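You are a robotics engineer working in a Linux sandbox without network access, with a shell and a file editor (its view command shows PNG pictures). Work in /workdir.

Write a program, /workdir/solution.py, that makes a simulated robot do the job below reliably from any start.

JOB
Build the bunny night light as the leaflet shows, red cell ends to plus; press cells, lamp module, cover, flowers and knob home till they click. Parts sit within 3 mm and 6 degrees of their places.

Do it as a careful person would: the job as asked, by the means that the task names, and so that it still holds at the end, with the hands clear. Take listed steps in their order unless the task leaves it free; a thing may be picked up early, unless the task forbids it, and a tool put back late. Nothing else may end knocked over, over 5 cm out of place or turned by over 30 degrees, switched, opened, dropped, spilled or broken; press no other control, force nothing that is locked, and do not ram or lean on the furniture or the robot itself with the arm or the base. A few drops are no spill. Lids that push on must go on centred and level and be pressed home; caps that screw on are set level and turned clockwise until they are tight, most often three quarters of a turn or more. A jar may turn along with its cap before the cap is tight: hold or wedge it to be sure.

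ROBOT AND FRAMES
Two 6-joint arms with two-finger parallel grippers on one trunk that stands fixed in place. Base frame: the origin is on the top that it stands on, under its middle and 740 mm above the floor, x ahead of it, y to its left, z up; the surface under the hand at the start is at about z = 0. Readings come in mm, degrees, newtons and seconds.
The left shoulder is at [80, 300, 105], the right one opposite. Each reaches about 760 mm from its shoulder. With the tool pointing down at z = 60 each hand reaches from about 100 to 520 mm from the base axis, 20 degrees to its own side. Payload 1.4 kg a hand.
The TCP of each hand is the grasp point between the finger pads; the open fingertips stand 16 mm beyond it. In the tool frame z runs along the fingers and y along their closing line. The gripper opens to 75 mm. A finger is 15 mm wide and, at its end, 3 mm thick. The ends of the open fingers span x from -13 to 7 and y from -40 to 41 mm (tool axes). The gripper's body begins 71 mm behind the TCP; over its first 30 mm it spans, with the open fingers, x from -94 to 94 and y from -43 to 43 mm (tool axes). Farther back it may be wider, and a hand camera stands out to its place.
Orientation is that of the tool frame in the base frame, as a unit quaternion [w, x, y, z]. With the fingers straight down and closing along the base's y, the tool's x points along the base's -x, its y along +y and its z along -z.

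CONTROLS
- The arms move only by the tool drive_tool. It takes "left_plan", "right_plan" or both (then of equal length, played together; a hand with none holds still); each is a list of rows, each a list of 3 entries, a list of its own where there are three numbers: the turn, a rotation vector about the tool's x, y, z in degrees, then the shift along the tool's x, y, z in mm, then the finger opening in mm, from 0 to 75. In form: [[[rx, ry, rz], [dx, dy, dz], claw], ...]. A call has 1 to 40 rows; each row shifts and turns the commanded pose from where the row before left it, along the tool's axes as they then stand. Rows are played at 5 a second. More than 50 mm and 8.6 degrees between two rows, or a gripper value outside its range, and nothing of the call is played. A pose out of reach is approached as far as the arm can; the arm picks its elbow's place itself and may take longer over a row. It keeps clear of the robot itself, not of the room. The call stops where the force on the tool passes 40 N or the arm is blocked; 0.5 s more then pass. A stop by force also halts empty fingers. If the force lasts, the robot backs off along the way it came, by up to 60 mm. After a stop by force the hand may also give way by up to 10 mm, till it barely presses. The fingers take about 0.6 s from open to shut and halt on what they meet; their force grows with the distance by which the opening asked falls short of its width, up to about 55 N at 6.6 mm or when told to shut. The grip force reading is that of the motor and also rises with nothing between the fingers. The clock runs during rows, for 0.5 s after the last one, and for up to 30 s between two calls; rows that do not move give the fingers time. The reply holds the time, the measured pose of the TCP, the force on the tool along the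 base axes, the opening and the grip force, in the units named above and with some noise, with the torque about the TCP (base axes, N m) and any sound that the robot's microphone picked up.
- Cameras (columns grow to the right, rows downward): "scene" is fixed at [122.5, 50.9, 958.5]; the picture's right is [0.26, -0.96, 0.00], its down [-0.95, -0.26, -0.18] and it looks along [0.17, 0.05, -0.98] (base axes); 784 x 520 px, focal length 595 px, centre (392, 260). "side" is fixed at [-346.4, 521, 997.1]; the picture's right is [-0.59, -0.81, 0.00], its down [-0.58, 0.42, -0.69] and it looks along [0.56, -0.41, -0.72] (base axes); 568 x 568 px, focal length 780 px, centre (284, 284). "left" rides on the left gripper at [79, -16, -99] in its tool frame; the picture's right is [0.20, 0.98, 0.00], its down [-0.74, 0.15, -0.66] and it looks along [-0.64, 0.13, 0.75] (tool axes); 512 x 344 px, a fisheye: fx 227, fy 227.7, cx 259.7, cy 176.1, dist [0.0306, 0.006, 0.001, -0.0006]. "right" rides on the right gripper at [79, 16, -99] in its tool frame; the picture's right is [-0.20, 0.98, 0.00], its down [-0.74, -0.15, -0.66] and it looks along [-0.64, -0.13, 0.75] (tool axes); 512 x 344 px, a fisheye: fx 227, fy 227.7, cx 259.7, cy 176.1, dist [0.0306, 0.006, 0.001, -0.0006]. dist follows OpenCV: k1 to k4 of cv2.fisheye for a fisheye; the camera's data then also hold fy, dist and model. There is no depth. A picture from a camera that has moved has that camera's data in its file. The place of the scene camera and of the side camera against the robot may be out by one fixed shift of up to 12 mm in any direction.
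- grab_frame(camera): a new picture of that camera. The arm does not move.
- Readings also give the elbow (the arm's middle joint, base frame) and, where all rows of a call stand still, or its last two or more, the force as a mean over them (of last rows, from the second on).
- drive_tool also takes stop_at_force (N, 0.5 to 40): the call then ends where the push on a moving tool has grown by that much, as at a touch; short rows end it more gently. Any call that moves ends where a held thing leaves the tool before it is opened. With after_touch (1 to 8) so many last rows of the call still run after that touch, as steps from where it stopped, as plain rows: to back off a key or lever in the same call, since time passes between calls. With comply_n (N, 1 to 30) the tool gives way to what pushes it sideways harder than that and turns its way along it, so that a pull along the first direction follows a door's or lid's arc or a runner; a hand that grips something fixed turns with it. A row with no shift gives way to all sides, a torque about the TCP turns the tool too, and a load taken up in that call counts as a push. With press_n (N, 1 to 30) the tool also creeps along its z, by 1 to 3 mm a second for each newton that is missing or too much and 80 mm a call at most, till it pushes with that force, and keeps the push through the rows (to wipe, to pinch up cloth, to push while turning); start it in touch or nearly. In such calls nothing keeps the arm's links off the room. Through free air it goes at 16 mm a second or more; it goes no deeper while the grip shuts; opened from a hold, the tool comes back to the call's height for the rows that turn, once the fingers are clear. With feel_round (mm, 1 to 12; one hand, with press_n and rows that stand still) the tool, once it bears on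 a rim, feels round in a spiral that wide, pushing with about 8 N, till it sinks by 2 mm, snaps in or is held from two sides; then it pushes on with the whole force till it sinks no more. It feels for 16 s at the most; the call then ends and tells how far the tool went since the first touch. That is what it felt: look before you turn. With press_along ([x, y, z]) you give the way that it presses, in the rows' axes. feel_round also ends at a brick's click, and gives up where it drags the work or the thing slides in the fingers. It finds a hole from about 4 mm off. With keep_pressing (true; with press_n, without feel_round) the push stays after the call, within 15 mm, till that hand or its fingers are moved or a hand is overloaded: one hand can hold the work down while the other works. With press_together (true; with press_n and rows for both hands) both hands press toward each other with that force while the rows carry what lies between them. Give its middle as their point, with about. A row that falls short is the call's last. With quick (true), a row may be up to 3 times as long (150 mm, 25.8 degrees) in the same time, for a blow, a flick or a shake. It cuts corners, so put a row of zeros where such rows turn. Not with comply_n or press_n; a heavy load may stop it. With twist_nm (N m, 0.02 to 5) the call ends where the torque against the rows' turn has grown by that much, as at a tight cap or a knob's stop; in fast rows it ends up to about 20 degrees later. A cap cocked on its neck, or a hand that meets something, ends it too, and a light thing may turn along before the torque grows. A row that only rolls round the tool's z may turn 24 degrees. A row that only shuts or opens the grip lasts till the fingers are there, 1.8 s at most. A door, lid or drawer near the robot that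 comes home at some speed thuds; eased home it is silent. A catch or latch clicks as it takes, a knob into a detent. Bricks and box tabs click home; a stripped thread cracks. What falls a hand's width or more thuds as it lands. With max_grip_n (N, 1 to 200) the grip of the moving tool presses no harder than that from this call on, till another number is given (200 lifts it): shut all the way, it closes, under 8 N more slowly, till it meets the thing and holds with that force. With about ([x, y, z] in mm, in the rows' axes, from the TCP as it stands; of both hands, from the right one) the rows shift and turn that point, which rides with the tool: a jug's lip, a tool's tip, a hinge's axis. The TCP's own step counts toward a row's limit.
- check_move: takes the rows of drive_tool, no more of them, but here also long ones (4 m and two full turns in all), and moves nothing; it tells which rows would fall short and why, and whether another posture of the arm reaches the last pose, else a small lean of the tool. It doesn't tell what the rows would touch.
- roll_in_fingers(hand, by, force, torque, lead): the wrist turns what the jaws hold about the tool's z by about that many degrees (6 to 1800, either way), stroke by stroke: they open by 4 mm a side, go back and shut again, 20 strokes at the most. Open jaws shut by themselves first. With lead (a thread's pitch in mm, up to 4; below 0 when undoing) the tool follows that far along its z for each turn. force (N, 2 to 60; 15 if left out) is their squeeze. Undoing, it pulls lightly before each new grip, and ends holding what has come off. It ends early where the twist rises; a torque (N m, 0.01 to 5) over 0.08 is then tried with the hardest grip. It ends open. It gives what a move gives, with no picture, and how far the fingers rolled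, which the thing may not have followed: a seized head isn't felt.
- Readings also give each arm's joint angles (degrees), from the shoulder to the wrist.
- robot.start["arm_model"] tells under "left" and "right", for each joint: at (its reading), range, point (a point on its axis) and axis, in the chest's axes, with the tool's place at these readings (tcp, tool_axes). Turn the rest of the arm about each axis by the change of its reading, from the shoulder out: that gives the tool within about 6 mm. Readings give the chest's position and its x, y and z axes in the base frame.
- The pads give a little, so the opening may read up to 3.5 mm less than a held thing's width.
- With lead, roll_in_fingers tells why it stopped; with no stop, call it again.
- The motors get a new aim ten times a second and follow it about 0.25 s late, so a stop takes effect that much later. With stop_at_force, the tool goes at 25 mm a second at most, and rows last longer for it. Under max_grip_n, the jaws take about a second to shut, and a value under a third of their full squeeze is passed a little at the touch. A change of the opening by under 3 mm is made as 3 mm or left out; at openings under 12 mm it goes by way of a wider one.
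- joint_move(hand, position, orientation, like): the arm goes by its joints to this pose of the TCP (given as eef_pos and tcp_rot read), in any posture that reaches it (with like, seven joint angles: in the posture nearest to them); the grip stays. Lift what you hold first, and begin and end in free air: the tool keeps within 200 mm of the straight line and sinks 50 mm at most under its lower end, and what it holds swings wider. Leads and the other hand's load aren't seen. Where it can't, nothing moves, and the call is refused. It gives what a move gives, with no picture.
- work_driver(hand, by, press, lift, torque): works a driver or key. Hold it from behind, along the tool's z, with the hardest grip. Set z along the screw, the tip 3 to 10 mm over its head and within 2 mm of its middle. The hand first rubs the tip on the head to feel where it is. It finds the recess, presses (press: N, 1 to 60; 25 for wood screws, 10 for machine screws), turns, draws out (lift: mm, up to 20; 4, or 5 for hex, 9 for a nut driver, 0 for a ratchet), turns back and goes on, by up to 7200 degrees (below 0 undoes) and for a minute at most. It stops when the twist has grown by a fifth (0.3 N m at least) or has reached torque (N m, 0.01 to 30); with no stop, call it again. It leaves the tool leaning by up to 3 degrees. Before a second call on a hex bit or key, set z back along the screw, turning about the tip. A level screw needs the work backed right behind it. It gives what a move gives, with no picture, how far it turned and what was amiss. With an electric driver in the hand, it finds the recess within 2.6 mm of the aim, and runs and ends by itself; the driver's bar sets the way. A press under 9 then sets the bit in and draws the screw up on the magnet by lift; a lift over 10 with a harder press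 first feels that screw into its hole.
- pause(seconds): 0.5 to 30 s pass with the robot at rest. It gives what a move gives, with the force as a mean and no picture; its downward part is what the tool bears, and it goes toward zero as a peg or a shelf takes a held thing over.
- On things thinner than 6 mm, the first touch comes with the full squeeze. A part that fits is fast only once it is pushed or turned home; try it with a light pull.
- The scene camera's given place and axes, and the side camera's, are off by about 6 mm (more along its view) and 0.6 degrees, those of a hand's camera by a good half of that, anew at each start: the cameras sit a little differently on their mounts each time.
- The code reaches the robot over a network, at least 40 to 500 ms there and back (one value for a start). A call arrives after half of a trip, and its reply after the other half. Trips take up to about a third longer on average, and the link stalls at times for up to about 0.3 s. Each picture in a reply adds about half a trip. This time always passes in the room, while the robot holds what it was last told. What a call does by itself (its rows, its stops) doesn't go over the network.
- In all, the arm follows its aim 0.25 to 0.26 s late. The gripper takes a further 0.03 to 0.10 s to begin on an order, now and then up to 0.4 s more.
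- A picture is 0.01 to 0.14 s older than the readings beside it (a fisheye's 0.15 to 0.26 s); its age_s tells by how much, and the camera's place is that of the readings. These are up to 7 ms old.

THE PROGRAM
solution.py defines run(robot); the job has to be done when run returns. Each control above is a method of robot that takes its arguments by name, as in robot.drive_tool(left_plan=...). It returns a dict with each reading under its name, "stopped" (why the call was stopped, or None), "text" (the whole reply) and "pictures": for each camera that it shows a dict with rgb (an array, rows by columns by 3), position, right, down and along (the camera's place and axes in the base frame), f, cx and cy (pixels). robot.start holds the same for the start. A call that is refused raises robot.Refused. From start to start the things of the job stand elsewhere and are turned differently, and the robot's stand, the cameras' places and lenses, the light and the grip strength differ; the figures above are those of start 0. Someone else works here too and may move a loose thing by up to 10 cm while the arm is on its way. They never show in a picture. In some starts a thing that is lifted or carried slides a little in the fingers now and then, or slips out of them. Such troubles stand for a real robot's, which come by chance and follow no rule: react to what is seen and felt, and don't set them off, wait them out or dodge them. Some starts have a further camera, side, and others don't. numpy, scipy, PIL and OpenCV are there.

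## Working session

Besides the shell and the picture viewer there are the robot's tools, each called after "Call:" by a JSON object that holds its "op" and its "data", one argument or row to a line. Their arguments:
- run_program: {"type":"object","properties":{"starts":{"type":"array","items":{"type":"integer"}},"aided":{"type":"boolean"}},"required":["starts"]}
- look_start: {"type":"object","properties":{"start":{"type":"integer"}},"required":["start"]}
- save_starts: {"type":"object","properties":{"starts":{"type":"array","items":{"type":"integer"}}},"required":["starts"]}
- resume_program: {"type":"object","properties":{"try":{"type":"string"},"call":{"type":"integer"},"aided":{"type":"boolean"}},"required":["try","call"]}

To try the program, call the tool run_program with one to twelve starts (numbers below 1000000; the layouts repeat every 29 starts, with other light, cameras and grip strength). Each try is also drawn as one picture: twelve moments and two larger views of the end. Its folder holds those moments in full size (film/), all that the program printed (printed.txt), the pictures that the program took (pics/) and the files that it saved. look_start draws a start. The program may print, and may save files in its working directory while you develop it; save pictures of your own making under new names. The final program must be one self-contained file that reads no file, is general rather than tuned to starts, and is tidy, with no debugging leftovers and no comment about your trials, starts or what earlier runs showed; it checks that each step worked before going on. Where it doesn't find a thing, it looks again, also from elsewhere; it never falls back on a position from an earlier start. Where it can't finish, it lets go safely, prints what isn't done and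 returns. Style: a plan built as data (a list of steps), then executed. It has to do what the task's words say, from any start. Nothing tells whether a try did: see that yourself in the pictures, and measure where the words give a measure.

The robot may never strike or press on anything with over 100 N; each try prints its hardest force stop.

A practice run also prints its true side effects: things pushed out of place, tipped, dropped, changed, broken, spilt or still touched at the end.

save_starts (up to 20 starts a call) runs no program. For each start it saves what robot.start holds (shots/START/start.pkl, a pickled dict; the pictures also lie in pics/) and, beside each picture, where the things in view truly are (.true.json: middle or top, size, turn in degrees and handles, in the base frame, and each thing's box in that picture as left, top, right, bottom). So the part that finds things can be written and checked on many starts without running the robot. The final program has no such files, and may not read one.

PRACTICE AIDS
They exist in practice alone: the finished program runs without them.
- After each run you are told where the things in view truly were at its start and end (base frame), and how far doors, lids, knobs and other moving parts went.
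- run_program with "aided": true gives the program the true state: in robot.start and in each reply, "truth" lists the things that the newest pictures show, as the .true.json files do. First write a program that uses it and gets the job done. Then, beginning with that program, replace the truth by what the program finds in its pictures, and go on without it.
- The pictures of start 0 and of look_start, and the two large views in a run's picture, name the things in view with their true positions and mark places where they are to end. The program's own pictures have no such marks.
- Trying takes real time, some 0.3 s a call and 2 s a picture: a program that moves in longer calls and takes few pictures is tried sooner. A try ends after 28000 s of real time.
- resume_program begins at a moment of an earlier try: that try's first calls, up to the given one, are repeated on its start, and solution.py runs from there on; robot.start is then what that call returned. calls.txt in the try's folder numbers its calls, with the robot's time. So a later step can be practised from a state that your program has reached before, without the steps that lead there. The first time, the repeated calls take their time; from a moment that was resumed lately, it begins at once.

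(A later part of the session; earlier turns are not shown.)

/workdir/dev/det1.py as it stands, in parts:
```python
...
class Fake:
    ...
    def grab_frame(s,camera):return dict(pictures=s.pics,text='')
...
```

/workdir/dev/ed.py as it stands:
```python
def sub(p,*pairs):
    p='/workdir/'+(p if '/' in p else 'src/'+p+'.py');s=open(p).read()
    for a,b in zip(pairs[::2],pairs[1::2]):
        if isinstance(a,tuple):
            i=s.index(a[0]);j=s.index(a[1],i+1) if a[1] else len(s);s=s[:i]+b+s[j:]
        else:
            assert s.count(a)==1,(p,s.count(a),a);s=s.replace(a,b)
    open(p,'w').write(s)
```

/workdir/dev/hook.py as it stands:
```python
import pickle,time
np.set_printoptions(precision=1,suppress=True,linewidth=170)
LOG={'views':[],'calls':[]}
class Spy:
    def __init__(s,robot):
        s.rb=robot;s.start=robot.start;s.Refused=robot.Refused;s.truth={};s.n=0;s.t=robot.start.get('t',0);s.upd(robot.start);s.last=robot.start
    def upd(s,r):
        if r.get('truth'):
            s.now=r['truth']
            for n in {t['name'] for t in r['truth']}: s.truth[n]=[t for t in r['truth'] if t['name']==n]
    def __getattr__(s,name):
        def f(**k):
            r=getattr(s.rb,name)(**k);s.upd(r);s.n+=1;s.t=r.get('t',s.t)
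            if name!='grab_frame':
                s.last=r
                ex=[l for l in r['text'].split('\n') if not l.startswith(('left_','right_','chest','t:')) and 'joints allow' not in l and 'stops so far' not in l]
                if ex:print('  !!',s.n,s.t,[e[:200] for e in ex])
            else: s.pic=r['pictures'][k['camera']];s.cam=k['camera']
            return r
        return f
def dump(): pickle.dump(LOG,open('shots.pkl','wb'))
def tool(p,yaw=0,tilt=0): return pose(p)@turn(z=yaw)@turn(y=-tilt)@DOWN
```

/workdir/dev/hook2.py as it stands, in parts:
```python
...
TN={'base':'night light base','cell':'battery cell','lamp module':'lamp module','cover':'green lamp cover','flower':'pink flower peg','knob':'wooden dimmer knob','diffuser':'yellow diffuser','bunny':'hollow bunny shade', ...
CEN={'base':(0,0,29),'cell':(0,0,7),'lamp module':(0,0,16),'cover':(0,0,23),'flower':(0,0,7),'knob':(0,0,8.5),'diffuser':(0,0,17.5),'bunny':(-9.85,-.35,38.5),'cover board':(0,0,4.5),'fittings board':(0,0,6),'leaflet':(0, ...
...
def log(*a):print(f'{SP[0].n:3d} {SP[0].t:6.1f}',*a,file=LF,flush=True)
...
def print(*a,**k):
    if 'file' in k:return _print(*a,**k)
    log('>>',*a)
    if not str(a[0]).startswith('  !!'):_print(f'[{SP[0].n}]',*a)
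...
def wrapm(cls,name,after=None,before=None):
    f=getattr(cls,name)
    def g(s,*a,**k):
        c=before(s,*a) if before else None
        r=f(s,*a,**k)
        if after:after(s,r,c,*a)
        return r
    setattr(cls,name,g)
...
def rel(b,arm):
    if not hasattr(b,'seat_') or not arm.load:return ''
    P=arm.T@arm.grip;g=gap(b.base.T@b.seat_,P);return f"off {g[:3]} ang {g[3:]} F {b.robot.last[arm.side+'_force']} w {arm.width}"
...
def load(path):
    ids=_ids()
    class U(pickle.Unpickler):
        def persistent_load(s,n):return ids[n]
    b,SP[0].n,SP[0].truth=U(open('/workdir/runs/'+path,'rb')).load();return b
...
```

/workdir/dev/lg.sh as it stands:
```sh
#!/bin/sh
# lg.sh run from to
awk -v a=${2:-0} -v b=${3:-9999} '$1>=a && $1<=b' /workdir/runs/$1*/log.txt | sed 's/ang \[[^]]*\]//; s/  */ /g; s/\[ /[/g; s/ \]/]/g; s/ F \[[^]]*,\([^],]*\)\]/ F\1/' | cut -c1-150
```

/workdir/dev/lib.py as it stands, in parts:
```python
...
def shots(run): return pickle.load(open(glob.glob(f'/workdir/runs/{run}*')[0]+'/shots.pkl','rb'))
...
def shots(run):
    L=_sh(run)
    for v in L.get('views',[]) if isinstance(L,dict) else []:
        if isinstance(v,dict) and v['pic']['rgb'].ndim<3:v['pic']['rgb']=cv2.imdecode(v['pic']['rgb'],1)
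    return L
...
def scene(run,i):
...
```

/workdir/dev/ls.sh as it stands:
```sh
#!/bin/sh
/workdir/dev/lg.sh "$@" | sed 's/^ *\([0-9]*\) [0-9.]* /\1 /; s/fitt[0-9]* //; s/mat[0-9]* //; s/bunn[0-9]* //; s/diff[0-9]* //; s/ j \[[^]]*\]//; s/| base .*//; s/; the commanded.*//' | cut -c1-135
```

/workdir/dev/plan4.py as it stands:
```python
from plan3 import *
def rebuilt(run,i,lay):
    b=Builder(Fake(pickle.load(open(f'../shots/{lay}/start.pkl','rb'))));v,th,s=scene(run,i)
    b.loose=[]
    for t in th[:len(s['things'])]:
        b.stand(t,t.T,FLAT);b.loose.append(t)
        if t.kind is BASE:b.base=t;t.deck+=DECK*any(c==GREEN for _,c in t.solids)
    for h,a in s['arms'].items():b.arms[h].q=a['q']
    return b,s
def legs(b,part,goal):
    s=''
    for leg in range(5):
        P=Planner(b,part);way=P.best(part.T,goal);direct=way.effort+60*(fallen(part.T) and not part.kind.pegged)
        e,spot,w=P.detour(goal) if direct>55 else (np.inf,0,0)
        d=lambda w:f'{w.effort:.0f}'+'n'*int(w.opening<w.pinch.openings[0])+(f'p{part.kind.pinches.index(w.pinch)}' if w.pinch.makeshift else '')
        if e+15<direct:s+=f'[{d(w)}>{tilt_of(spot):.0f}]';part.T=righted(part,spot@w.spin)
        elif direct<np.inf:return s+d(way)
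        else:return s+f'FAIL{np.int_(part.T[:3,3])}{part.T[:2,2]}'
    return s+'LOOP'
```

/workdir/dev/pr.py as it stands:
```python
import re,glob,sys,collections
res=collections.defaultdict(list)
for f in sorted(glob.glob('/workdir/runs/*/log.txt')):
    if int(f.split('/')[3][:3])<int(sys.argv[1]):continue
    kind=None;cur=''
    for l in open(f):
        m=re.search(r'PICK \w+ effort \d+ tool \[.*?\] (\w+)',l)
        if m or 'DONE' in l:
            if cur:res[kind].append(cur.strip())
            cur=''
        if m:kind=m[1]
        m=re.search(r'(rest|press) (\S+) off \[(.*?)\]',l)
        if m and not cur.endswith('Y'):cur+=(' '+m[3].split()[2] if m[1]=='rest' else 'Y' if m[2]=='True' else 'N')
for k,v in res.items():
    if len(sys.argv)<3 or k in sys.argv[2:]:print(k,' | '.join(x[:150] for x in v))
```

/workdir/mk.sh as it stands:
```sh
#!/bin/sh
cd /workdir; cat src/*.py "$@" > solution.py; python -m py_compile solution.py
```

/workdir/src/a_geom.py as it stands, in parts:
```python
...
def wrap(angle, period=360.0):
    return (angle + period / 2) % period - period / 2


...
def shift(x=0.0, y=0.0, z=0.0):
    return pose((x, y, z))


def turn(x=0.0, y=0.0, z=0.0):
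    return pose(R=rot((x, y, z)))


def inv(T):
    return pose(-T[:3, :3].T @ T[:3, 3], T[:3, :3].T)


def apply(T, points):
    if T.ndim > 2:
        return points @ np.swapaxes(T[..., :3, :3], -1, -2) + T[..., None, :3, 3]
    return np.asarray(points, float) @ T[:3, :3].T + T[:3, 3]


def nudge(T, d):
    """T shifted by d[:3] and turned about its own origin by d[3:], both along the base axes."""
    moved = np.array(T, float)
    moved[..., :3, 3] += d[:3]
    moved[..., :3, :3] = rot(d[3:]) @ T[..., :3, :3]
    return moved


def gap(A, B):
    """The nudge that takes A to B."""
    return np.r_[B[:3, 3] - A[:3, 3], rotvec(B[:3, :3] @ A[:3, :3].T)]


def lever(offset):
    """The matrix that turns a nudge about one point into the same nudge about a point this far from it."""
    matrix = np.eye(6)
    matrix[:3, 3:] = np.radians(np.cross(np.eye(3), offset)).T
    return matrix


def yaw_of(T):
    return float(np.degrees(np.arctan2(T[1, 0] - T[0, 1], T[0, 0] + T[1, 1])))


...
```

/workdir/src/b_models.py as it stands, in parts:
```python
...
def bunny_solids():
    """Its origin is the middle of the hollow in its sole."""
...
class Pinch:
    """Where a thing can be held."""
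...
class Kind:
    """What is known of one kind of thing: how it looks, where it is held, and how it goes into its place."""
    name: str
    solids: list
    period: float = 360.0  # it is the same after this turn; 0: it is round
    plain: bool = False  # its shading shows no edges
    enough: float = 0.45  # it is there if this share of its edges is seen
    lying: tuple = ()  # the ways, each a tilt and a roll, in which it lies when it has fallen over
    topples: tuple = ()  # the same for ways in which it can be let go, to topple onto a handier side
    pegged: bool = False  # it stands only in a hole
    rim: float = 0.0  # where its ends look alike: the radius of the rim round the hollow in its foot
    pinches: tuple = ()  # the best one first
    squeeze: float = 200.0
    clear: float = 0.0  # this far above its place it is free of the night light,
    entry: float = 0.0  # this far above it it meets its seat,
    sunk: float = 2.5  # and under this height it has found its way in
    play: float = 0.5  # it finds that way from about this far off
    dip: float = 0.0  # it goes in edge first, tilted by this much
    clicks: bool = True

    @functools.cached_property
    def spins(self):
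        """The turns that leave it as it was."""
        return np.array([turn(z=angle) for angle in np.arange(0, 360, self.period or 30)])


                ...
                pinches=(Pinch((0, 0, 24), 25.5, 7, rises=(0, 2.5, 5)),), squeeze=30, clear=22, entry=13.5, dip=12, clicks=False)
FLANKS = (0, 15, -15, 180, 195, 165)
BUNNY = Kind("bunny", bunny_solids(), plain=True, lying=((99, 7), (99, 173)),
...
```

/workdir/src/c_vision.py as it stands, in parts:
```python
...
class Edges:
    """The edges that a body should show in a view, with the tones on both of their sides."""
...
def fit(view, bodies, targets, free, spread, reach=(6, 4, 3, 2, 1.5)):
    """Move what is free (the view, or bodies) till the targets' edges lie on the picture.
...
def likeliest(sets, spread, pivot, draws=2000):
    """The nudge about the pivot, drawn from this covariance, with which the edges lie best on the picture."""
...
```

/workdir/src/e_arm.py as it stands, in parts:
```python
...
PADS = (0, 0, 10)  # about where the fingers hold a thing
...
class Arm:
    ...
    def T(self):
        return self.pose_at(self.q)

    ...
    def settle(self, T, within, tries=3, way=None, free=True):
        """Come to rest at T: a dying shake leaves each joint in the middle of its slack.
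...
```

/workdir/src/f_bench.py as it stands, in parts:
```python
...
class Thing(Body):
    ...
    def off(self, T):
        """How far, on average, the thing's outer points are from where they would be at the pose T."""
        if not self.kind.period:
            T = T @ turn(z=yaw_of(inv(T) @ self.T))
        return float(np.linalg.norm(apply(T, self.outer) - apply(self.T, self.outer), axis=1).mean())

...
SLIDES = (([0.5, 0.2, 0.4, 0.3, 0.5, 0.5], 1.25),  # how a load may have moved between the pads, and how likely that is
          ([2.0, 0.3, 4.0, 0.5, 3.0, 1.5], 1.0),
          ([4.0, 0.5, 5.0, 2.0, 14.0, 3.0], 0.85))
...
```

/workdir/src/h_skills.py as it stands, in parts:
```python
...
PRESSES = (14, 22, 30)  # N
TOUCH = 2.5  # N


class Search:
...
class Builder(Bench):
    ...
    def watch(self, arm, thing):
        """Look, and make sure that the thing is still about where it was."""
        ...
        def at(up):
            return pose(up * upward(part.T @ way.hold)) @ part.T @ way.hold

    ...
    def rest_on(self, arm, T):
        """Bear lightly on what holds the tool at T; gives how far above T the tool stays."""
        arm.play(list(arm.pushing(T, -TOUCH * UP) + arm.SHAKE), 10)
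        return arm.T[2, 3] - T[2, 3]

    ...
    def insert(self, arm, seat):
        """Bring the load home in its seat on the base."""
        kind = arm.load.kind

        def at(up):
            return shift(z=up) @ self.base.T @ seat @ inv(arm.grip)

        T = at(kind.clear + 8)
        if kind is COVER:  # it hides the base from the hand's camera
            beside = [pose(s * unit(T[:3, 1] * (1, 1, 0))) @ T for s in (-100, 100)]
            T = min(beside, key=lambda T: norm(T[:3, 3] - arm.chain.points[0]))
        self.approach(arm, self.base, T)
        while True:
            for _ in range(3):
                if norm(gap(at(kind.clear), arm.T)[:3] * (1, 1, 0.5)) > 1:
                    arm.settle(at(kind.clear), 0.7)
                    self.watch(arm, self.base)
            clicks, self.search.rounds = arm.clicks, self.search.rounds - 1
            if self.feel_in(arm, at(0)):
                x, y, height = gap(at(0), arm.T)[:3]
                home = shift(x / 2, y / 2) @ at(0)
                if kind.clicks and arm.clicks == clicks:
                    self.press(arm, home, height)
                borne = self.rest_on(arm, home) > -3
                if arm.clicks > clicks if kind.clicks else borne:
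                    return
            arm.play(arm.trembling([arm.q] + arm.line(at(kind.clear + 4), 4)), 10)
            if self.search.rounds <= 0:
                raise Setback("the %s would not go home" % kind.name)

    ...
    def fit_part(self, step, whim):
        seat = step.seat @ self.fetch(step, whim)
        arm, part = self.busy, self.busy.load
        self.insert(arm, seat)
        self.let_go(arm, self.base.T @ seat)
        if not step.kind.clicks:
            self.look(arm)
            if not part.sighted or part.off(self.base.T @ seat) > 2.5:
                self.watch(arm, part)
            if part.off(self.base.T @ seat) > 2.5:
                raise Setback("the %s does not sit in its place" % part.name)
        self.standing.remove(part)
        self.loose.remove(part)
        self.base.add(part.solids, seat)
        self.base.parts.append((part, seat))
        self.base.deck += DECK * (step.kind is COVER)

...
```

```bash
cd /workdir; ls runs/028_start45 runs/028_start45/film | head -40; dev/ls.sh 028_start45 190 240; cd dev; python pr.py 028 2>&1 | cut -c1-250
```

```text
runs/028_start45:
calls.txt
film
film.png
log.txt
pics
printed.txt
shots.pkl
solution.py

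runs/028_start45/film:
00_0s.png
01_41s.png
02_74s.png
03_100s.png
04_142s.png
05_187s.png
06_223s.png
07_282s.png
08_360s.png
09_456s.png
10_573s.png
11_693s.png
192 look#42 r base84 
192 DONE diffuser [292.4 87.9 63.5] y179 t0 TRUE [292 86 64] y91 t0 
192 PICK left effort 20 tool [0.2 0.2 -1.] bunny [210.1 252.5 43.1] y122 t13 TRUE [210 252 43] y122 t13
196 look#43 l base86 
198 look#44 l 
200 picked w 43.5 grip err [-1.8 -0. -0.6 0. -0.7 -0.5]
200 INSERT base [292.4 88. 29.] y-91 t0 TRUE [292 87 29] y-91 t0
202 look#45 l base89 | held 0.81/69 ERR [-0.3 1.1 -0.4] y-5 t1/2
205 look#46 l base88 | held 0.74/70 ERR [-0.5 0.5 0.2] y-4 t0/2
207 rest -2.9 off [-0.4 0.6 18.1] F 0.6 w 43.2
208 rest -5.6 off [-1.4 3. 10.5] F -0.1 w 43.0
209 rest -3.9 off [-0.9 2.1 4.6] F 0.0 w 42.9
210 rest -2.1 off [-1.2 0.6 0.4] F 1.0 w 42.8
211 rest 0.3 off [-0.6 1.1 0.3] F 2.1 w 42.6
214 look#47 l base91 
215 look#48 l base93 
215 >> bunny: the bunny does not sit in its place
217 PICK left effort 2 tool [-0. 0. -1.] bunny [293.6 99.9 98.] y-97 t0 TRUE [292 99 98] y-97 t0
219 look#49 l base82 
221 look#50 l base89 
223 picked w 42.8 grip err [-0.2 -0.1 0.3 0.3 -0.1 -0.2]
223 INSERT base [292.5 87.9 29.] y-91 t0 TRUE [292 87 29] y-91 t0
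225 look#51 l base82 | held 0.77/104 ERR [0.5 -0.2 -0.2] y0 t0/0
227 look#52 l base85 | held 0.75/107 ERR [0.3 -0.7 -0.2] y0 t0/0
230 rest -3.1 off [-0.3 -1.8 17.9] F -1.0 w 42.8
231 rest -3.8 off [-0.7 -1.4 12.1] F 0.1 w 42.8
232 rest -4.2 off [-0.9 -1.5 5.9] F -0.8 w 42.8
233 rest -3.6 off [-0.7 -1.2 0.3] F 0.1 w 42.8
234 rest 0.1 off [-0.5 -0.8 0.1] F 3.7 w 42.8
237 look#53 l base88 
237 DONE bunny [292.6 97.8 98.] y-91 t0 TRUE [291 97 98] y-90 t0 
238 >> The night light is built.
238 cpu 52.208240351
cell 5.7Y | 4.5Y | 5.6Y | 5.Y | 4.9Y | 5.1Y | 4.6Y | 5.5Y
lamp 5.6Y | 5.9Y | 5.2Y | 4.9Y
cover 4.1Y | 2.2Y | 3.1Y | 3.5Y
flower 6.9Y | 6.5Y | 5.1Y | 6.1Y | 6.4Y | 5.7Y | 6.1Y | 6.6Y | 5.4Y | 6.1Y | 5.8Y | 5.4Y
knob 10.4 4.5Y | 11.1 10.9 10.9 10.8 3.5Y | 11.4 11.6 11.4 6.5Y | 11. 10.9 11. 5.8Y
diffuser 0.5 0.3 | 0.2 -0.1 | 3.4 0.1 -0.1 | 2. 0.5
bunny 15.6 8.4 1.5 0.6 | 15.1 6.2 0.6 0.5 | 15.5 9.2 4.6 0.8 0.4 | 18.1 10.5 4.6 0.4 0.3 | 17.9 12.1 5.9 0.3 0.1
```

View /workdir/runs/028_start131/film.png

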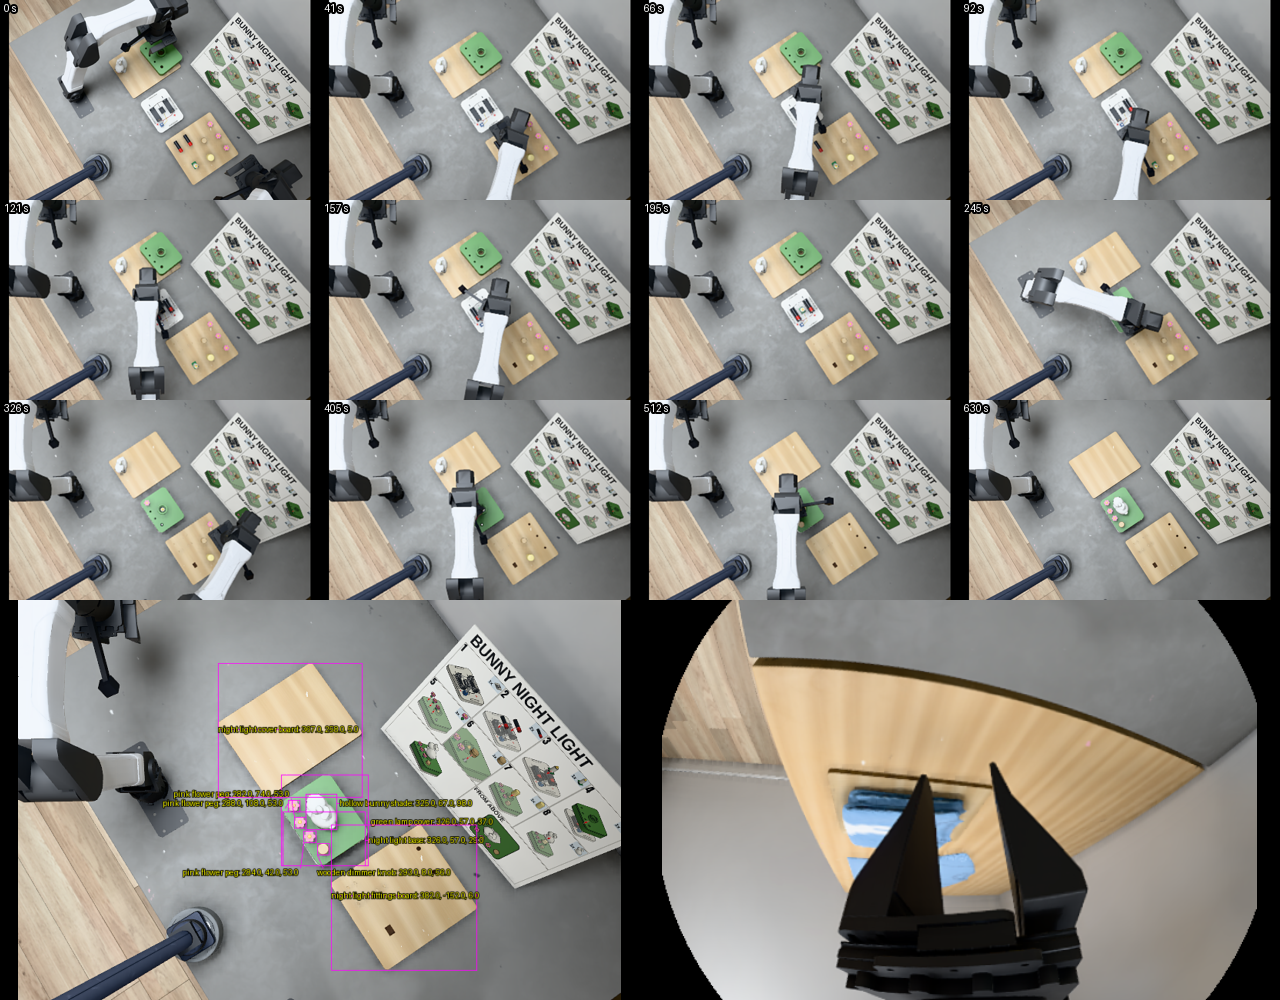

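```bash
cd /workdir/dev && python -c "
import json,glob
f=sorted(glob.glob('../shots/0/pics/*scene*.true.json'))[0];d=json.load(open(f))
d=d if isinstance(d,list) else d.get('things',d)
print([t for t in d if 'bunny' in t['name']])"; cat > bun1.py <<'E'
from ast1 import *
import glob,os
for d in sorted(glob.glob('../runs/0*')):
    run=os.path.basename(d)
    if run<sys.argv[1]:continue
    try:L=pickle.load(open(d+'/shots.pkl','rb'));V=L['views']
    except Exception: continue
    last=None
    for i,s in enumerate(V):
        if 'things' not in s or s['cam'] not in s['arms'] or s['arms'][s['cam']]['load']:last=None;continue
        x={t['name']:t for t in s['truth'] or []};th={t[0]:t for t in s['things']}
        if TN['bunny'] in x and 'bunny' in th and 'base' in th and x[TN['bunny']]['centre'][2]>90 and last is None:
            last=i;c=x.get(TN['cover']);bs=x.get(TN['base'],c);bu=x[TN['bunny']]
            B=shift(*((np.array(c['centre'])+bs['centre'])/2)[:2])@turn(z=(c['yaw']+bs['yaw'])/2)
            tr=apply(inv(B),bu['centre']);E=inv(th['base'][1])@th['bunny'][1]
            print(run,i,s['cam'][0],'true',tr,f"y{wrap(bu['yaw']-yaw_of(B)):.1f} t{bu['tilt']}",'| est',apply(E,CEN['bunny']),f'y{yaw_of(E):.1f}','origin',E[:2,3],f"seen {th['bunny'][2]:.2f}")
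E
python bun1.py 013; ./ls.sh 028_start122 180 208
```

```text
[{'name': 'hollow bunny shade', 'centre': [217.0, 200.0, 47.0], 'size': [75.0, 45.0, 77.0], 'yaw': -71.0, 'tilt': 0, 'foot_top_z': [9.0, 86.0], 'box': [292, 271, 342, 302]}]
016_start1 86 l true [-9.14 -1.21 98.  ] y0.0 t0 | est [-9.16 -0.12 98.01] y-0.1 origin [0.7  0.21] seen 0.87
021_start42 65 l true [-11.97  -0.84  98.  ] y0.0 t0 | est [-12.28  -0.55  98.02] y-0.1 origin [-2.42 -0.23] seen 0.87
022_start40 24 l true [-8.96 -1.31 98.  ] y-1.0 t0 | est [-9.22 -0.89 98.01] y-1.0 origin [ 0.64 -0.72] seen 0.80
024_start38 19 l true [-9.34 -1.64 98.  ] y1.5 t0 | est [-9.3  -1.42 98.04] y1.9 origin [ 0.53 -0.75] seen 0.76
024_start43 20 l true [-11.  -1.  98.] y-3.0 t0 | est [-11.66  -0.66  98.01] y-2.2 origin [-1.8  -0.69] seen 0.90
024_start79 26 l true [-11.    -0.19  98.  ] y-5.0 t0 | est [-11.28   0.27  98.01] y-4.9 origin [-1.44 -0.23] seen 0.84
027_start105 75 l true [-10.71  -2.71  98.  ] y1.0 t0 | est [-11.55  -2.36  98.  ] y0.5 origin [-1.7  -1.92] seen 0.82
027_start105 83 l true [-11.85  -1.88  98.  ] y-1.0 t0 | est [-11.69  -2.06  98.  ] y-0.1 origin [-1.84 -1.74] seen 0.76
027_start105 89 r true [-9.2   0.57 98.  ] y-2.0 t0 | est [-10.24   1.05  98.02] y-1.3 origin [-0.38  1.17] seen 0.93
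028_start122 46 l true [-11.77  -2.73  98.  ] y-0.5 t0 | est [-11.54  -1.8   97.98] y0.2 origin [-1.66 -1.39] seen 0.82
028_start126 49 l true [-10.27  -1.87  98.  ] y-2.0 t0 | est [-10.29  -0.7   97.98] y-1.3 origin [-0.42 -0.61] seen 0.85
028_start131 56 l true [-10.02  -0.74  98.  ] y-0.5 t0 | est [-10.33  -0.48  97.99] y-0.2 origin [-0.45 -0.16] seen 0.79
028_start45 47 l true [-12.    -0.21  98.  ] y-6.0 t0 | est [-12.31   0.71  97.92] y-5.4 origin [-2.37  0.22] seen 0.88
028_start45 53 l true [-9.98 -1.17 98.  ] y1.0 t0 | est [-9.49 -0.72 97.94] y0.8 origin [ 0.44 -0.15] seen 0.83
182 rest -7.1 off [-1.7 -0.2 0.5] F 1.8 w 24.6
183 rest 0.3 off [-0.9 -0.2 0.3] F 1.6 w 24.6
186 look#40 r base82 
186 DONE diffuser [302.6 79.3 63.4] y-128 t0 TRUE [301 78 64] y107 t0 
186 PICK left effort 9 tool [0.1 -0.1 -1.] bunny [313. 250.2 43.8] y160 t11 TRUE [312 249 43] y160 t11
189 look#41 l base87 
191 look#42 l base87 
193 look#43 l base78 
195 picked w 42.9 grip err [1. -0. -0.4 0.2 -0.3 0.1]
195 INSERT base [302.6 78.8 28.9] y-128 t0 TRUE [302 78 29] y-128 t0
197 look#44 l base78 | held 0.65/77 ERR [-0.4 0.5 0.2] y1 t0/0
199 look#45 l base81 | held 0.76/78 ERR [-0.2 0.4 0.8] y-0 t0/1
201 rest -5.4 off [-0.4 2.9 15.6] F 0.0 w 42.9
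202 rest -5.2 off [-0.7 2.3 8.4] F -0.6 w 42.9
203 rest -4.9 off [-0.6 2.6 1.5] F 0.3 w 42.9
204 rest 0.6 off [-1. 1.9 0.6] F 1.3 w 42.9
207 look#46 l base84 
207 DONE bunny [308.3 86.5 97.9] y-128 t0 TRUE [307 89 98] y-128 t0 
208 >> The night light is built.
208 cpu 51.219372756
```

```bash
cd /workdir && sed -n '200,206p' runs/028_start122/calls.txt | cut -c1-160; cat > solution.py <<'E'
import numpy as np
from scipy.spatial.transform import Rotation as Ro
def run(robot):
    q=robot.start['left_tcp_rot'];R=Ro.from_quat([*q[1:],q[0]]).as_matrix();at=np.zeros(3)
    def go(p):
        nonlocal at
        d=R.T@(np.array(p,float)-at);at=np.array(p,float)
        return robot.drive_tool(left_plan=[[[0,0,0],(d/4).tolist(),0.]]*4+[[[0,0,0],[0,0,0],0.]]*2)
    go((0,0,9))
    for a in range(0,375,15):
        r=go((0.6+13*np.cos(np.radians(a-128)),-2.6+13*np.sin(np.radians(a-128)),9))
        t={x['name']:x for x in robot.grab_frame(camera='left')['truth']}
        print(a,*[(t[n]['centre'],t[n]['yaw'],t[n]['tilt']) for n in('hollow bunny shade','green lamp cover') if n in t],t.get('yellow diffuser',{}).get('centre'),r['left_eef_pos'])
E
```

```text
200 510.7 s drive_tool
201 513.3 s drive_tool
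202 515.9 s drive_tool
203 518.5 s drive_tool
204 521.0 s drive_tool
205 522.2 s drive_tool
206 524.8 s drive_tool
```

Call:
{"op": "resume_program", "data": {
  "try": "028_start122",
  "call": 203,
  "aided": true
}}

```text
start 122: the program ran to its end; ended at 570 s after 51 calls; force stops 0; side effects: nl bunny is still touched; picture: runs/029_start122/film.png
truly, at the start (base frame, mm): night light base middle [302.0, 78.0, 29.0], turned -128.0 degrees; yellow diffuser middle [174.0, -158.0, 27.0], turned -126.0 degrees; hollow bunny shade middle [312.0, 249.0, 43.0], turned 160.0 degrees; battery cell middle [173.0, -30.0, 16.0], turned -128.0 degrees; battery cell middle [208.0, -58.0, 16.0], turned -128.0 degrees; lamp module middle [126.0, -114.0, 25.0], turned -128.0 degrees; green lamp cover middle [514.0, 185.0, 32.0], turned -131.0 degrees; wooden dimmer knob middle [228.0, -118.0, 18.0], turned -128.0 degrees; pink flower peg middle [296.0, -121.0, 16.0], turned -128.0 degrees; pink flower peg middle [262.0, -164.0, 16.0], turned -128.0 degrees; pink flower peg middle [228.0, -207.0, 16.0], turned -128.0 degrees; night light cover board middle [477.0, 218.0, 5.0], turned -131.0 degrees; night light fittings board middle [198.0, -120.0, 6.0], turned -128.0 degrees; night light leaflet middle [533.0, -137.0, 133.0], turned -126.0 degrees
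truly, at the end (base frame, mm): night light base middle [302.0, 78.0, 29.0], turned -128.0 degrees; yellow diffuser middle [300.0, 78.0, 65.0], turned 112.0 degrees; hollow bunny shade middle [303.0, 84.0, 109.0], turned -127.0 degrees; battery cell middle [327.0, 60.0, 25.0], turned -128.0 degrees; battery cell middle [277.0, 97.0, 25.0], turned -128.0 degrees; lamp module middle [302.0, 78.0, 39.0], turned -128.0 degrees; green lamp cover middle [302.0, 78.0, 37.0], turned -127.0 degrees; wooden dimmer knob middle [246.0, 61.0, 56.0], turned -135.0 degrees; pink flower peg middle [305.0, 142.0, 53.0], turned 112.0 degrees; pink flower peg middle [279.0, 120.0, 53.0], turned -128.0 degrees; pink flower peg middle [259.0, 93.0, 53.0], turned 52.0 degrees; night light fittings board middle [197.0, -120.0, 6.0], turned -128.0 degrees; night light cover board middle [477.0, 218.0, 5.0], turned -131.0 degrees; night light leaflet middle [533.0, -137.0, 133.0], turned -126.0 degrees
.0, 37.0], -127.0, 0) [302.0, 77.0, 66.0] [302.0, 71.9, 93.4]
45 ([308.0, 82.0, 107.0], -127.0, 3) ([302.0, 78.0, 37.0], -127.0, 0) [302.0, 77.0, 66.0] [302.7, 71.9, 93.4]
60 ([308.0, 82.0, 107.0], -127.0, 3) ([302.0, 78.0, 37.0], -127.0, 0) [302.0, 77.0, 65.0] [303.7, 72.2, 93.2]
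75 ([308.0, 82.0, 107.0], -128.0, 3) ([302.0, 78.0, 37.0], -127.0, 0) [302.0, 77.0, 66.0] [304.7, 73.0, 93.4]
90 ([309.0, 82.0, 107.0], -128.0, 3) ([302.0, 78.0, 37.0], -127.0, 0) [303.0, 77.0, 65.0] [305.6, 73.7, 93.0]
105 ([310.0, 83.0, 107.0], -128.0, 3) ([302.0, 78.0, 37.0], -127.0, 0) [303.0, 78.0, 66.0] [306.2, 74.6, 93.3]
120 ([311.0, 84.0, 108.0], -128.0, 3) ([302.0, 78.0, 37.0], -127.0, 0) [303.0, 78.0, 66.0] [307.0, 75.6, 93.8]
135 ([312.0, 85.0, 108.0], -128.0, 2) ([302.0, 78.0, 37.0], -127.0, 0) [303.0, 78.0, 64.0] [308.4, 77.0, 94.4]
150 ([312.0, 86.0, 108.0], -128.0, 2) ([302.0, 78.0, 37.0], -127.0, 0) [303.0, 78.0, 64.0] [308.5, 77.9, 94.4]
165 ([312.0, 87.0, 108.0], -128.0, 2) ([302.0, 78.0, 37.0], -127.0, 0) [303.0, 79.0, 64.0] [308.4, 78.5, 94.3]
180 ([311.0, 87.0, 108.0], -128.0, 2) ([302.0, 78.0, 37.0], -127.0, 0) [303.0, 79.0, 64.0] [307.7, 79.5, 94.3]
195 ([311.0, 88.0, 108.0], -128.0, 1) ([302.0, 78.0, 37.0], -127.0, 0) [302.0, 79.0, 64.0] [307.0, 80.0, 94.4]
210 ([309.0, 89.0, 108.0], -128.0, 1) ([302.0, 78.0, 37.0], -127.0, 0) [302.0, 80.0, 64.0] [305.7, 81.1, 94.6]
225 ([309.0, 90.0, 108.0], -128.0, 1) ([302.0, 78.0, 37.0], -127.0, 0) [302.0, 80.0, 64.0] [304.9, 81.5, 94.7]
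240 ([308.0, 91.0, 109.0], -127.0, 1) ([302.0, 78.0, 37.0], -127.0, 0) [302.0, 80.0, 65.0] [303.1, 81.5, 95.6]
255 ([307.0, 91.0, 109.0], -127.0, 1) ([302.0, 78.0, 37.0], -127.0, 0) [302.0, 80.0, 64.0] [302.2, 80.6, 95.5]
270 ([307.0, 90.0, 109.0], -127.0, 1) ([302.0, 78.0, 37.0], -127.0, 0) [301.0, 80.0, 64.0] [301.4, 79.7, 95.3]
285 ([305.0, 88.0, 108.0], -127.0, 1) ([302.0, 78.0, 37.0], -127.0, 0) [301.0, 79.0, 64.0] [299.1, 77.9, 95.2]
300 ([304.0, 87.0, 108.0], -127.0, 1) ([302.0, 78.0, 37.0], -127.0, 0) [301.0, 79.0, 64.0] [298.5, 76.8, 94.7]
315 ([304.0, 86.0, 108.0], -127.0, 1) ([302.0, 78.0, 37.0], -127.0, 0) [301.0, 79.0, 64.0] [298.2, 75.8, 94.2]
330 ([303.0, 84.0, 109.0], -127.0, 2) ([302.0, 78.0, 37.0], -127.0, 0) [300.0, 78.0, 65.0] [297.5, 74.1, 95.3]
345 ([303.0, 84.0, 109.0], -127.0, 2) ([302.0, 78.0, 37.0], -127.0, 0) [300.0, 78.0, 65.0] [297.9, 73.5, 95.0]
360 ([303.0, 84.0, 109.0], -127.0, 2) ([302.0, 78.0, 37.0], -127.0, 0) [300.0, 78.0, 65.0] [298.6, 72.9, 95.3]
```

```bash
cd /workdir && ./mk.sh dev/hook.py dev/hook2.py; cd dev; cat > grip1.py <<'E'
from ast1 import *
import glob,os
for d in sorted(glob.glob('../runs/0*')):
    run=os.path.basename(d)
    if run<sys.argv[1]:continue
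    try:L=pickle.load(open(d+'/shots.pkl','rb'));V=L['views']
    except Exception: continue
    n=0
    for i,s in enumerate(V):
        if 'things' not in s or s['cam'] not in s['arms'] or s['arms'][s['cam']]['load']!='bunny':n=0;continue
        n+=1
        if n>2:continue
        v,th,_=scene(run,i);part=th[-1];a=s['arms'][s['cam']];AT=a['T'];axes=np.kron(np.eye(2),AT[:3,:3]);v.T=AT@a['mount']
        x={t['name']:t for t in s['truth'] or []}
        if TN['bunny'] not in x:continue
        part.prior=AT@a['grip'];from_pads=lever(part.prior[:3,3]-apply(AT,PADS))@axes;o=''
        for spread,favour in SLIDES:
            spread,part.T=from_pads@np.diag(spread)**2@from_pads.T,part.prior
            e=Edges(v,part,[part],v.spacing);part.T=nudge(part.T,likeliest([e],spread,part.T[:3,3],1000));fit(v,[part],[part],[part],spread,(2,1.5,1.5))
            o+=f' | y{gap(part.prior,part.T)[5]:.1f} off{part.off(part.prior):.1f} m{part.merit:.2f}'
        print(run,i,f"side {np.degrees(np.arcsin(a['grip'][1,0])):.0f} w{a['width']} err {wrap(x[TN['bunny']]['yaw']-yaw_of(part.prior)):.0f}",o)
E
python grip1.py 016 | grep -v "027_start110\|start100"
```

```text
016_start1 77 side -0 w42.8 err -1  | y-0.8 off0.5 m1.94 | y-1.2 off0.8 m1.88 | y-1.2 off0.9 m1.94
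016_start1 78 side -0 w42.8 err -1  | y-0.8 off0.6 m2.00 | y-1.2 off0.7 m1.92 | y-1.1 off0.9 m1.87
016_start1 84 side 0 w42.8 err -0  | y0.1 off0.4 m1.87 | y0.3 off0.5 m1.90 | y0.2 off0.5 m1.91
016_start1 85 side 0 w42.8 err -0  | y0.0 off0.3 m1.85 | y0.2 off0.4 m1.83 | y0.1 off0.5 m1.77
020_start7 18 side 3 w42.7 err 6  | y-0.1 off0.1 m1.32 | y-0.2 off0.7 m1.32 | y-0.3 off2.4 m1.32
020_start7 19 side 3 w42.7 err 5  | y-0.1 off0.2 m1.27 | y-0.5 off0.5 m1.27 | y-0.2 off2.6 m1.45
020_start7 38 side 0 w43.0 err -0  | y0.1 off0.2 m1.52 | y-1.5 off3.8 m1.47 | y-0.6 off3.7 m1.35
020_start7 39 side 0 w43.0 err -1  | y0.1 off0.3 m1.45 | y-1.2 off4.7 m1.30 | y0.2 off5.1 m1.30
020_start7 46 side 0 w43.0 err -1  | y0.1 off0.3 m1.56 | y-1.4 off4.7 m1.30 | y-2.1 off4.6 m1.38
020_start7 47 side 0 w43.0 err -0  | y0.1 off0.4 m1.42 | y-1.2 off4.7 m1.30 | y-1.0 off4.8 m1.30
020_start7 56 side -0 w43.0 err -1  | y0.1 off0.1 m1.49 | y-0.9 off3.6 m1.30 | y-1.0 off3.7 m1.34
020_start7 57 side -0 w43.0 err -1  | y0.0 off0.1 m1.04 | y-1.0 off5.0 m0.99 | y0.5 off5.1 m1.30
021_start42 58 side 90 w63.1 err -0  | y0.1 off0.5 m1.84 | y0.2 off0.8 m2.15 | y-0.1 off0.8 m2.09
021_start42 62 side -15 w42.2 err 0  | y-0.4 off0.8 m2.04 | y-0.4 off1.0 m2.08 | y-0.3 off0.9 m2.09
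021_start42 63 side -15 w42.2 err -0  | y-0.4 off0.8 m2.01 | y-0.3 off0.9 m2.22 | y-0.3 off0.9 m2.13
022_start40 22 side 0 w42.7 err -1  | y-0.1 off0.2 m1.49 | y-0.1 off1.3 m1.67 | y-0.2 off1.2 m1.78
022_start40 23 side 0 w42.7 err -1  | y-0.1 off0.2 m1.59 | y0.3 off2.1 m1.87 | y-0.1 off1.7 m1.86
024_start38 17 side -0 w42.8 err 2  | y0.7 off0.5 m1.67 | y1.3 off1.0 m1.84 | y1.5 off1.2 m1.99
024_start38 18 side -0 w42.7 err 2  | y0.7 off0.5 m1.45 | y1.4 off1.0 m1.82 | y1.6 off1.2 m1.83
024_start43 17 side -15 w44.0 err -2  | y-0.1 off0.1 m1.45 | y-0.8 off1.2 m1.63 | y-2.2 off3.4 m2.09
024_start43 18 side -15 w44.0 err -2  | y-0.1 off0.1 m1.67 | y-1.2 off1.5 m1.98 | y-2.2 off3.0 m1.98
024_start45 30 side -90 w63.4 err -0  | y-0.2 off0.9 m2.03 | y0.1 off1.5 m2.01 | y-0.0 off1.3 m2.21
024_start79 20 side 15 w33.6 err -1  | y-0.0 off0.4 m2.02 | y0.2 off0.8 m1.93 | y0.4 off0.9 m2.04
024_start79 24 side -15 w43.4 err -5  | y0.0 off0.3 m1.52 | y0.2 off1.1 m1.41 | y0.3 off2.0 m1.79
024_start79 25 side -15 w43.4 err -5  | y-0.0 off0.3 m1.53 | y-0.2 off0.6 m1.69 | y0.7 off1.9 m1.55
027_start105 69 side 90 w62.7 err 0  | y0.2 off0.2 m2.04 | y0.5 off0.6 m1.85 | y0.5 off0.8 m2.11
027_start105 73 side 15 w45.2 err -0  | y0.0 off0.3 m1.46 | y0.2 off2.3 m1.52 | y0.7 off1.7 m1.60
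027_start105 74 side 15 w45.1 err 0  | y0.0 off0.2 m1.42 | y0.5 off1.9 m1.69 | y1.9 off1.4 m1.50
027_start105 79 side 14 w44.9 err -1  | y0.0 off0.1 m1.85 | y0.2 off0.2 m1.76 | y-0.8 off0.8 m1.55
027_start105 80 side 14 w44.9 err -1  | y0.0 off0.1 m1.81 | y0.0 off0.1 m1.85 | y-1.2 off0.9 m1.90
027_start105 86 side -14 w42.5 err -5  | y-0.1 off0.3 m1.65 | y-3.4 off2.0 m2.11 | y-4.1 off1.9 m2.11
027_start105 87 side -11 w42.5 err -2  | y-0.2 off0.1 m2.01 | y-1.0 off0.7 m2.06 | y-1.3 off0.8 m2.14
028_start122 44 side 0 w42.9 err 1  | y0.0 off0.1 m1.63 | y0.2 off1.9 m1.72 | y1.0 off2.8 m1.63
028_start122 45 side 0 w42.9 err -0  | y-0.0 off0.1 m1.45 | y0.3 off1.1 m1.50 | y1.1 off2.3 m1.90
028_start126 47 side 15 w42.3 err -2  | y-0.5 off0.4 m1.57 | y-0.7 off0.9 m1.69 | y-1.3 off0.9 m1.63
028_start126 48 side 15 w42.3 err -1  | y-0.6 off0.4 m1.65 | y-1.2 off1.0 m1.88 | y-1.0 off1.0 m1.66
028_start131 53 side -0 w42.8 err -0  | y-0.6 off0.4 m1.91 | y-0.8 off0.7 m1.72 | y-0.5 off0.7 m1.73
028_start131 54 side -0 w42.5 err 0  | y-0.6 off0.4 m1.83 | y-0.6 off0.7 m1.88 | y-0.5 off0.8 m1.85
028_start45 45 side -15 w43.5 err -5  | y0.0 off0.6 m1.39 | y-0.3 off1.8 m1.31 | y0.2 off3.0 m1.79
028_start45 46 side -15 w43.4 err -4  | y0.0 off0.6 m1.46 | y-0.3 off2.2 m1.52 | y0.5 off3.6 m1.73
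028_start45 51 side 0 w42.8 err 0  | y0.1 off0.1 m1.84 | y0.5 off0.3 m2.03 | y0.4 off0.3 m2.02
028_start45 52 side 0 w42.8 err 0  | y0.1 off0.1 m1.83 | y0.4 off0.3 m1.95 | y0.4 off0.3 m1.79
```

```bash
cd /workdir/dev && ./q <<'E'
from ed import *
sub('b_models',
 '''    clicks: bool = True
''','''    clicks: bool = True
    loose: bool = False  # its seat doesn't centre it
''',
 ('FLANKS =',None),'''FLANKS = (0, 180, 15, -15, 195, 165)  # in all but the first two, it may turn a little as the fingers close
BUNNY = Kind("bunny", bunny_solids(), plain=True, lying=((99, 7), (99, 173)),
             pinches=(*(Pinch((-2, 0.2, 16), 44, 7, sides, (0, 3, 6)) for sides in (FLANKS[:2], FLANKS[2:])),
                      Pinch((-5, 0, 12), 61, 6, (90, -90), makeshift=True),
                      Pinch((-26, -0.6, 39.4), 36, 7, FLANKS, makeshift=True)),
             squeeze=22, clear=32, entry=21, play=1.5, clicks=False, loose=True)
''')
sub('h_skills',
 '''                borne = self.rest_on(arm, home) > -3
                if arm.clicks > clicks if kind.clicks else borne:
                    return
''','''                height = self.rest_on(arm, home)
                if kind.loose and abs(height) < 3:
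                    arm.settle(at(height + 2), 0.5)
                    arm.settle(at(height - 1), 0, free=False)
                if arm.clicks > clicks if kind.clicks else height > -3:
                    return
''',
 '''            if not part.sighted or part.off(self.base.T @ seat) > 2.5:
                self.watch(arm, part)
            if part.off(self.base.T @ seat) > 2.5:
''','''            if not part.sighted or part.off(self.base.T @ seat) > SEATED:
                self.watch(arm, part)
            if part.off(self.base.T @ seat) > SEATED:
''',
 '''TOUCH = 2.5  # N
''','''TOUCH = 2.5  # N
SEATED = 2.0  # a part that is seen farther than this from its place is fitted anew
''')
E
cat >> hook2.py <<'E'
wrapm(Builder,'let_go',None,lambda b,arm,T:log('  let go',rel(b,arm)))
E
cd ..; ./mk.sh dev/hook.py dev/hook2.py
```

```text
(no output)
```

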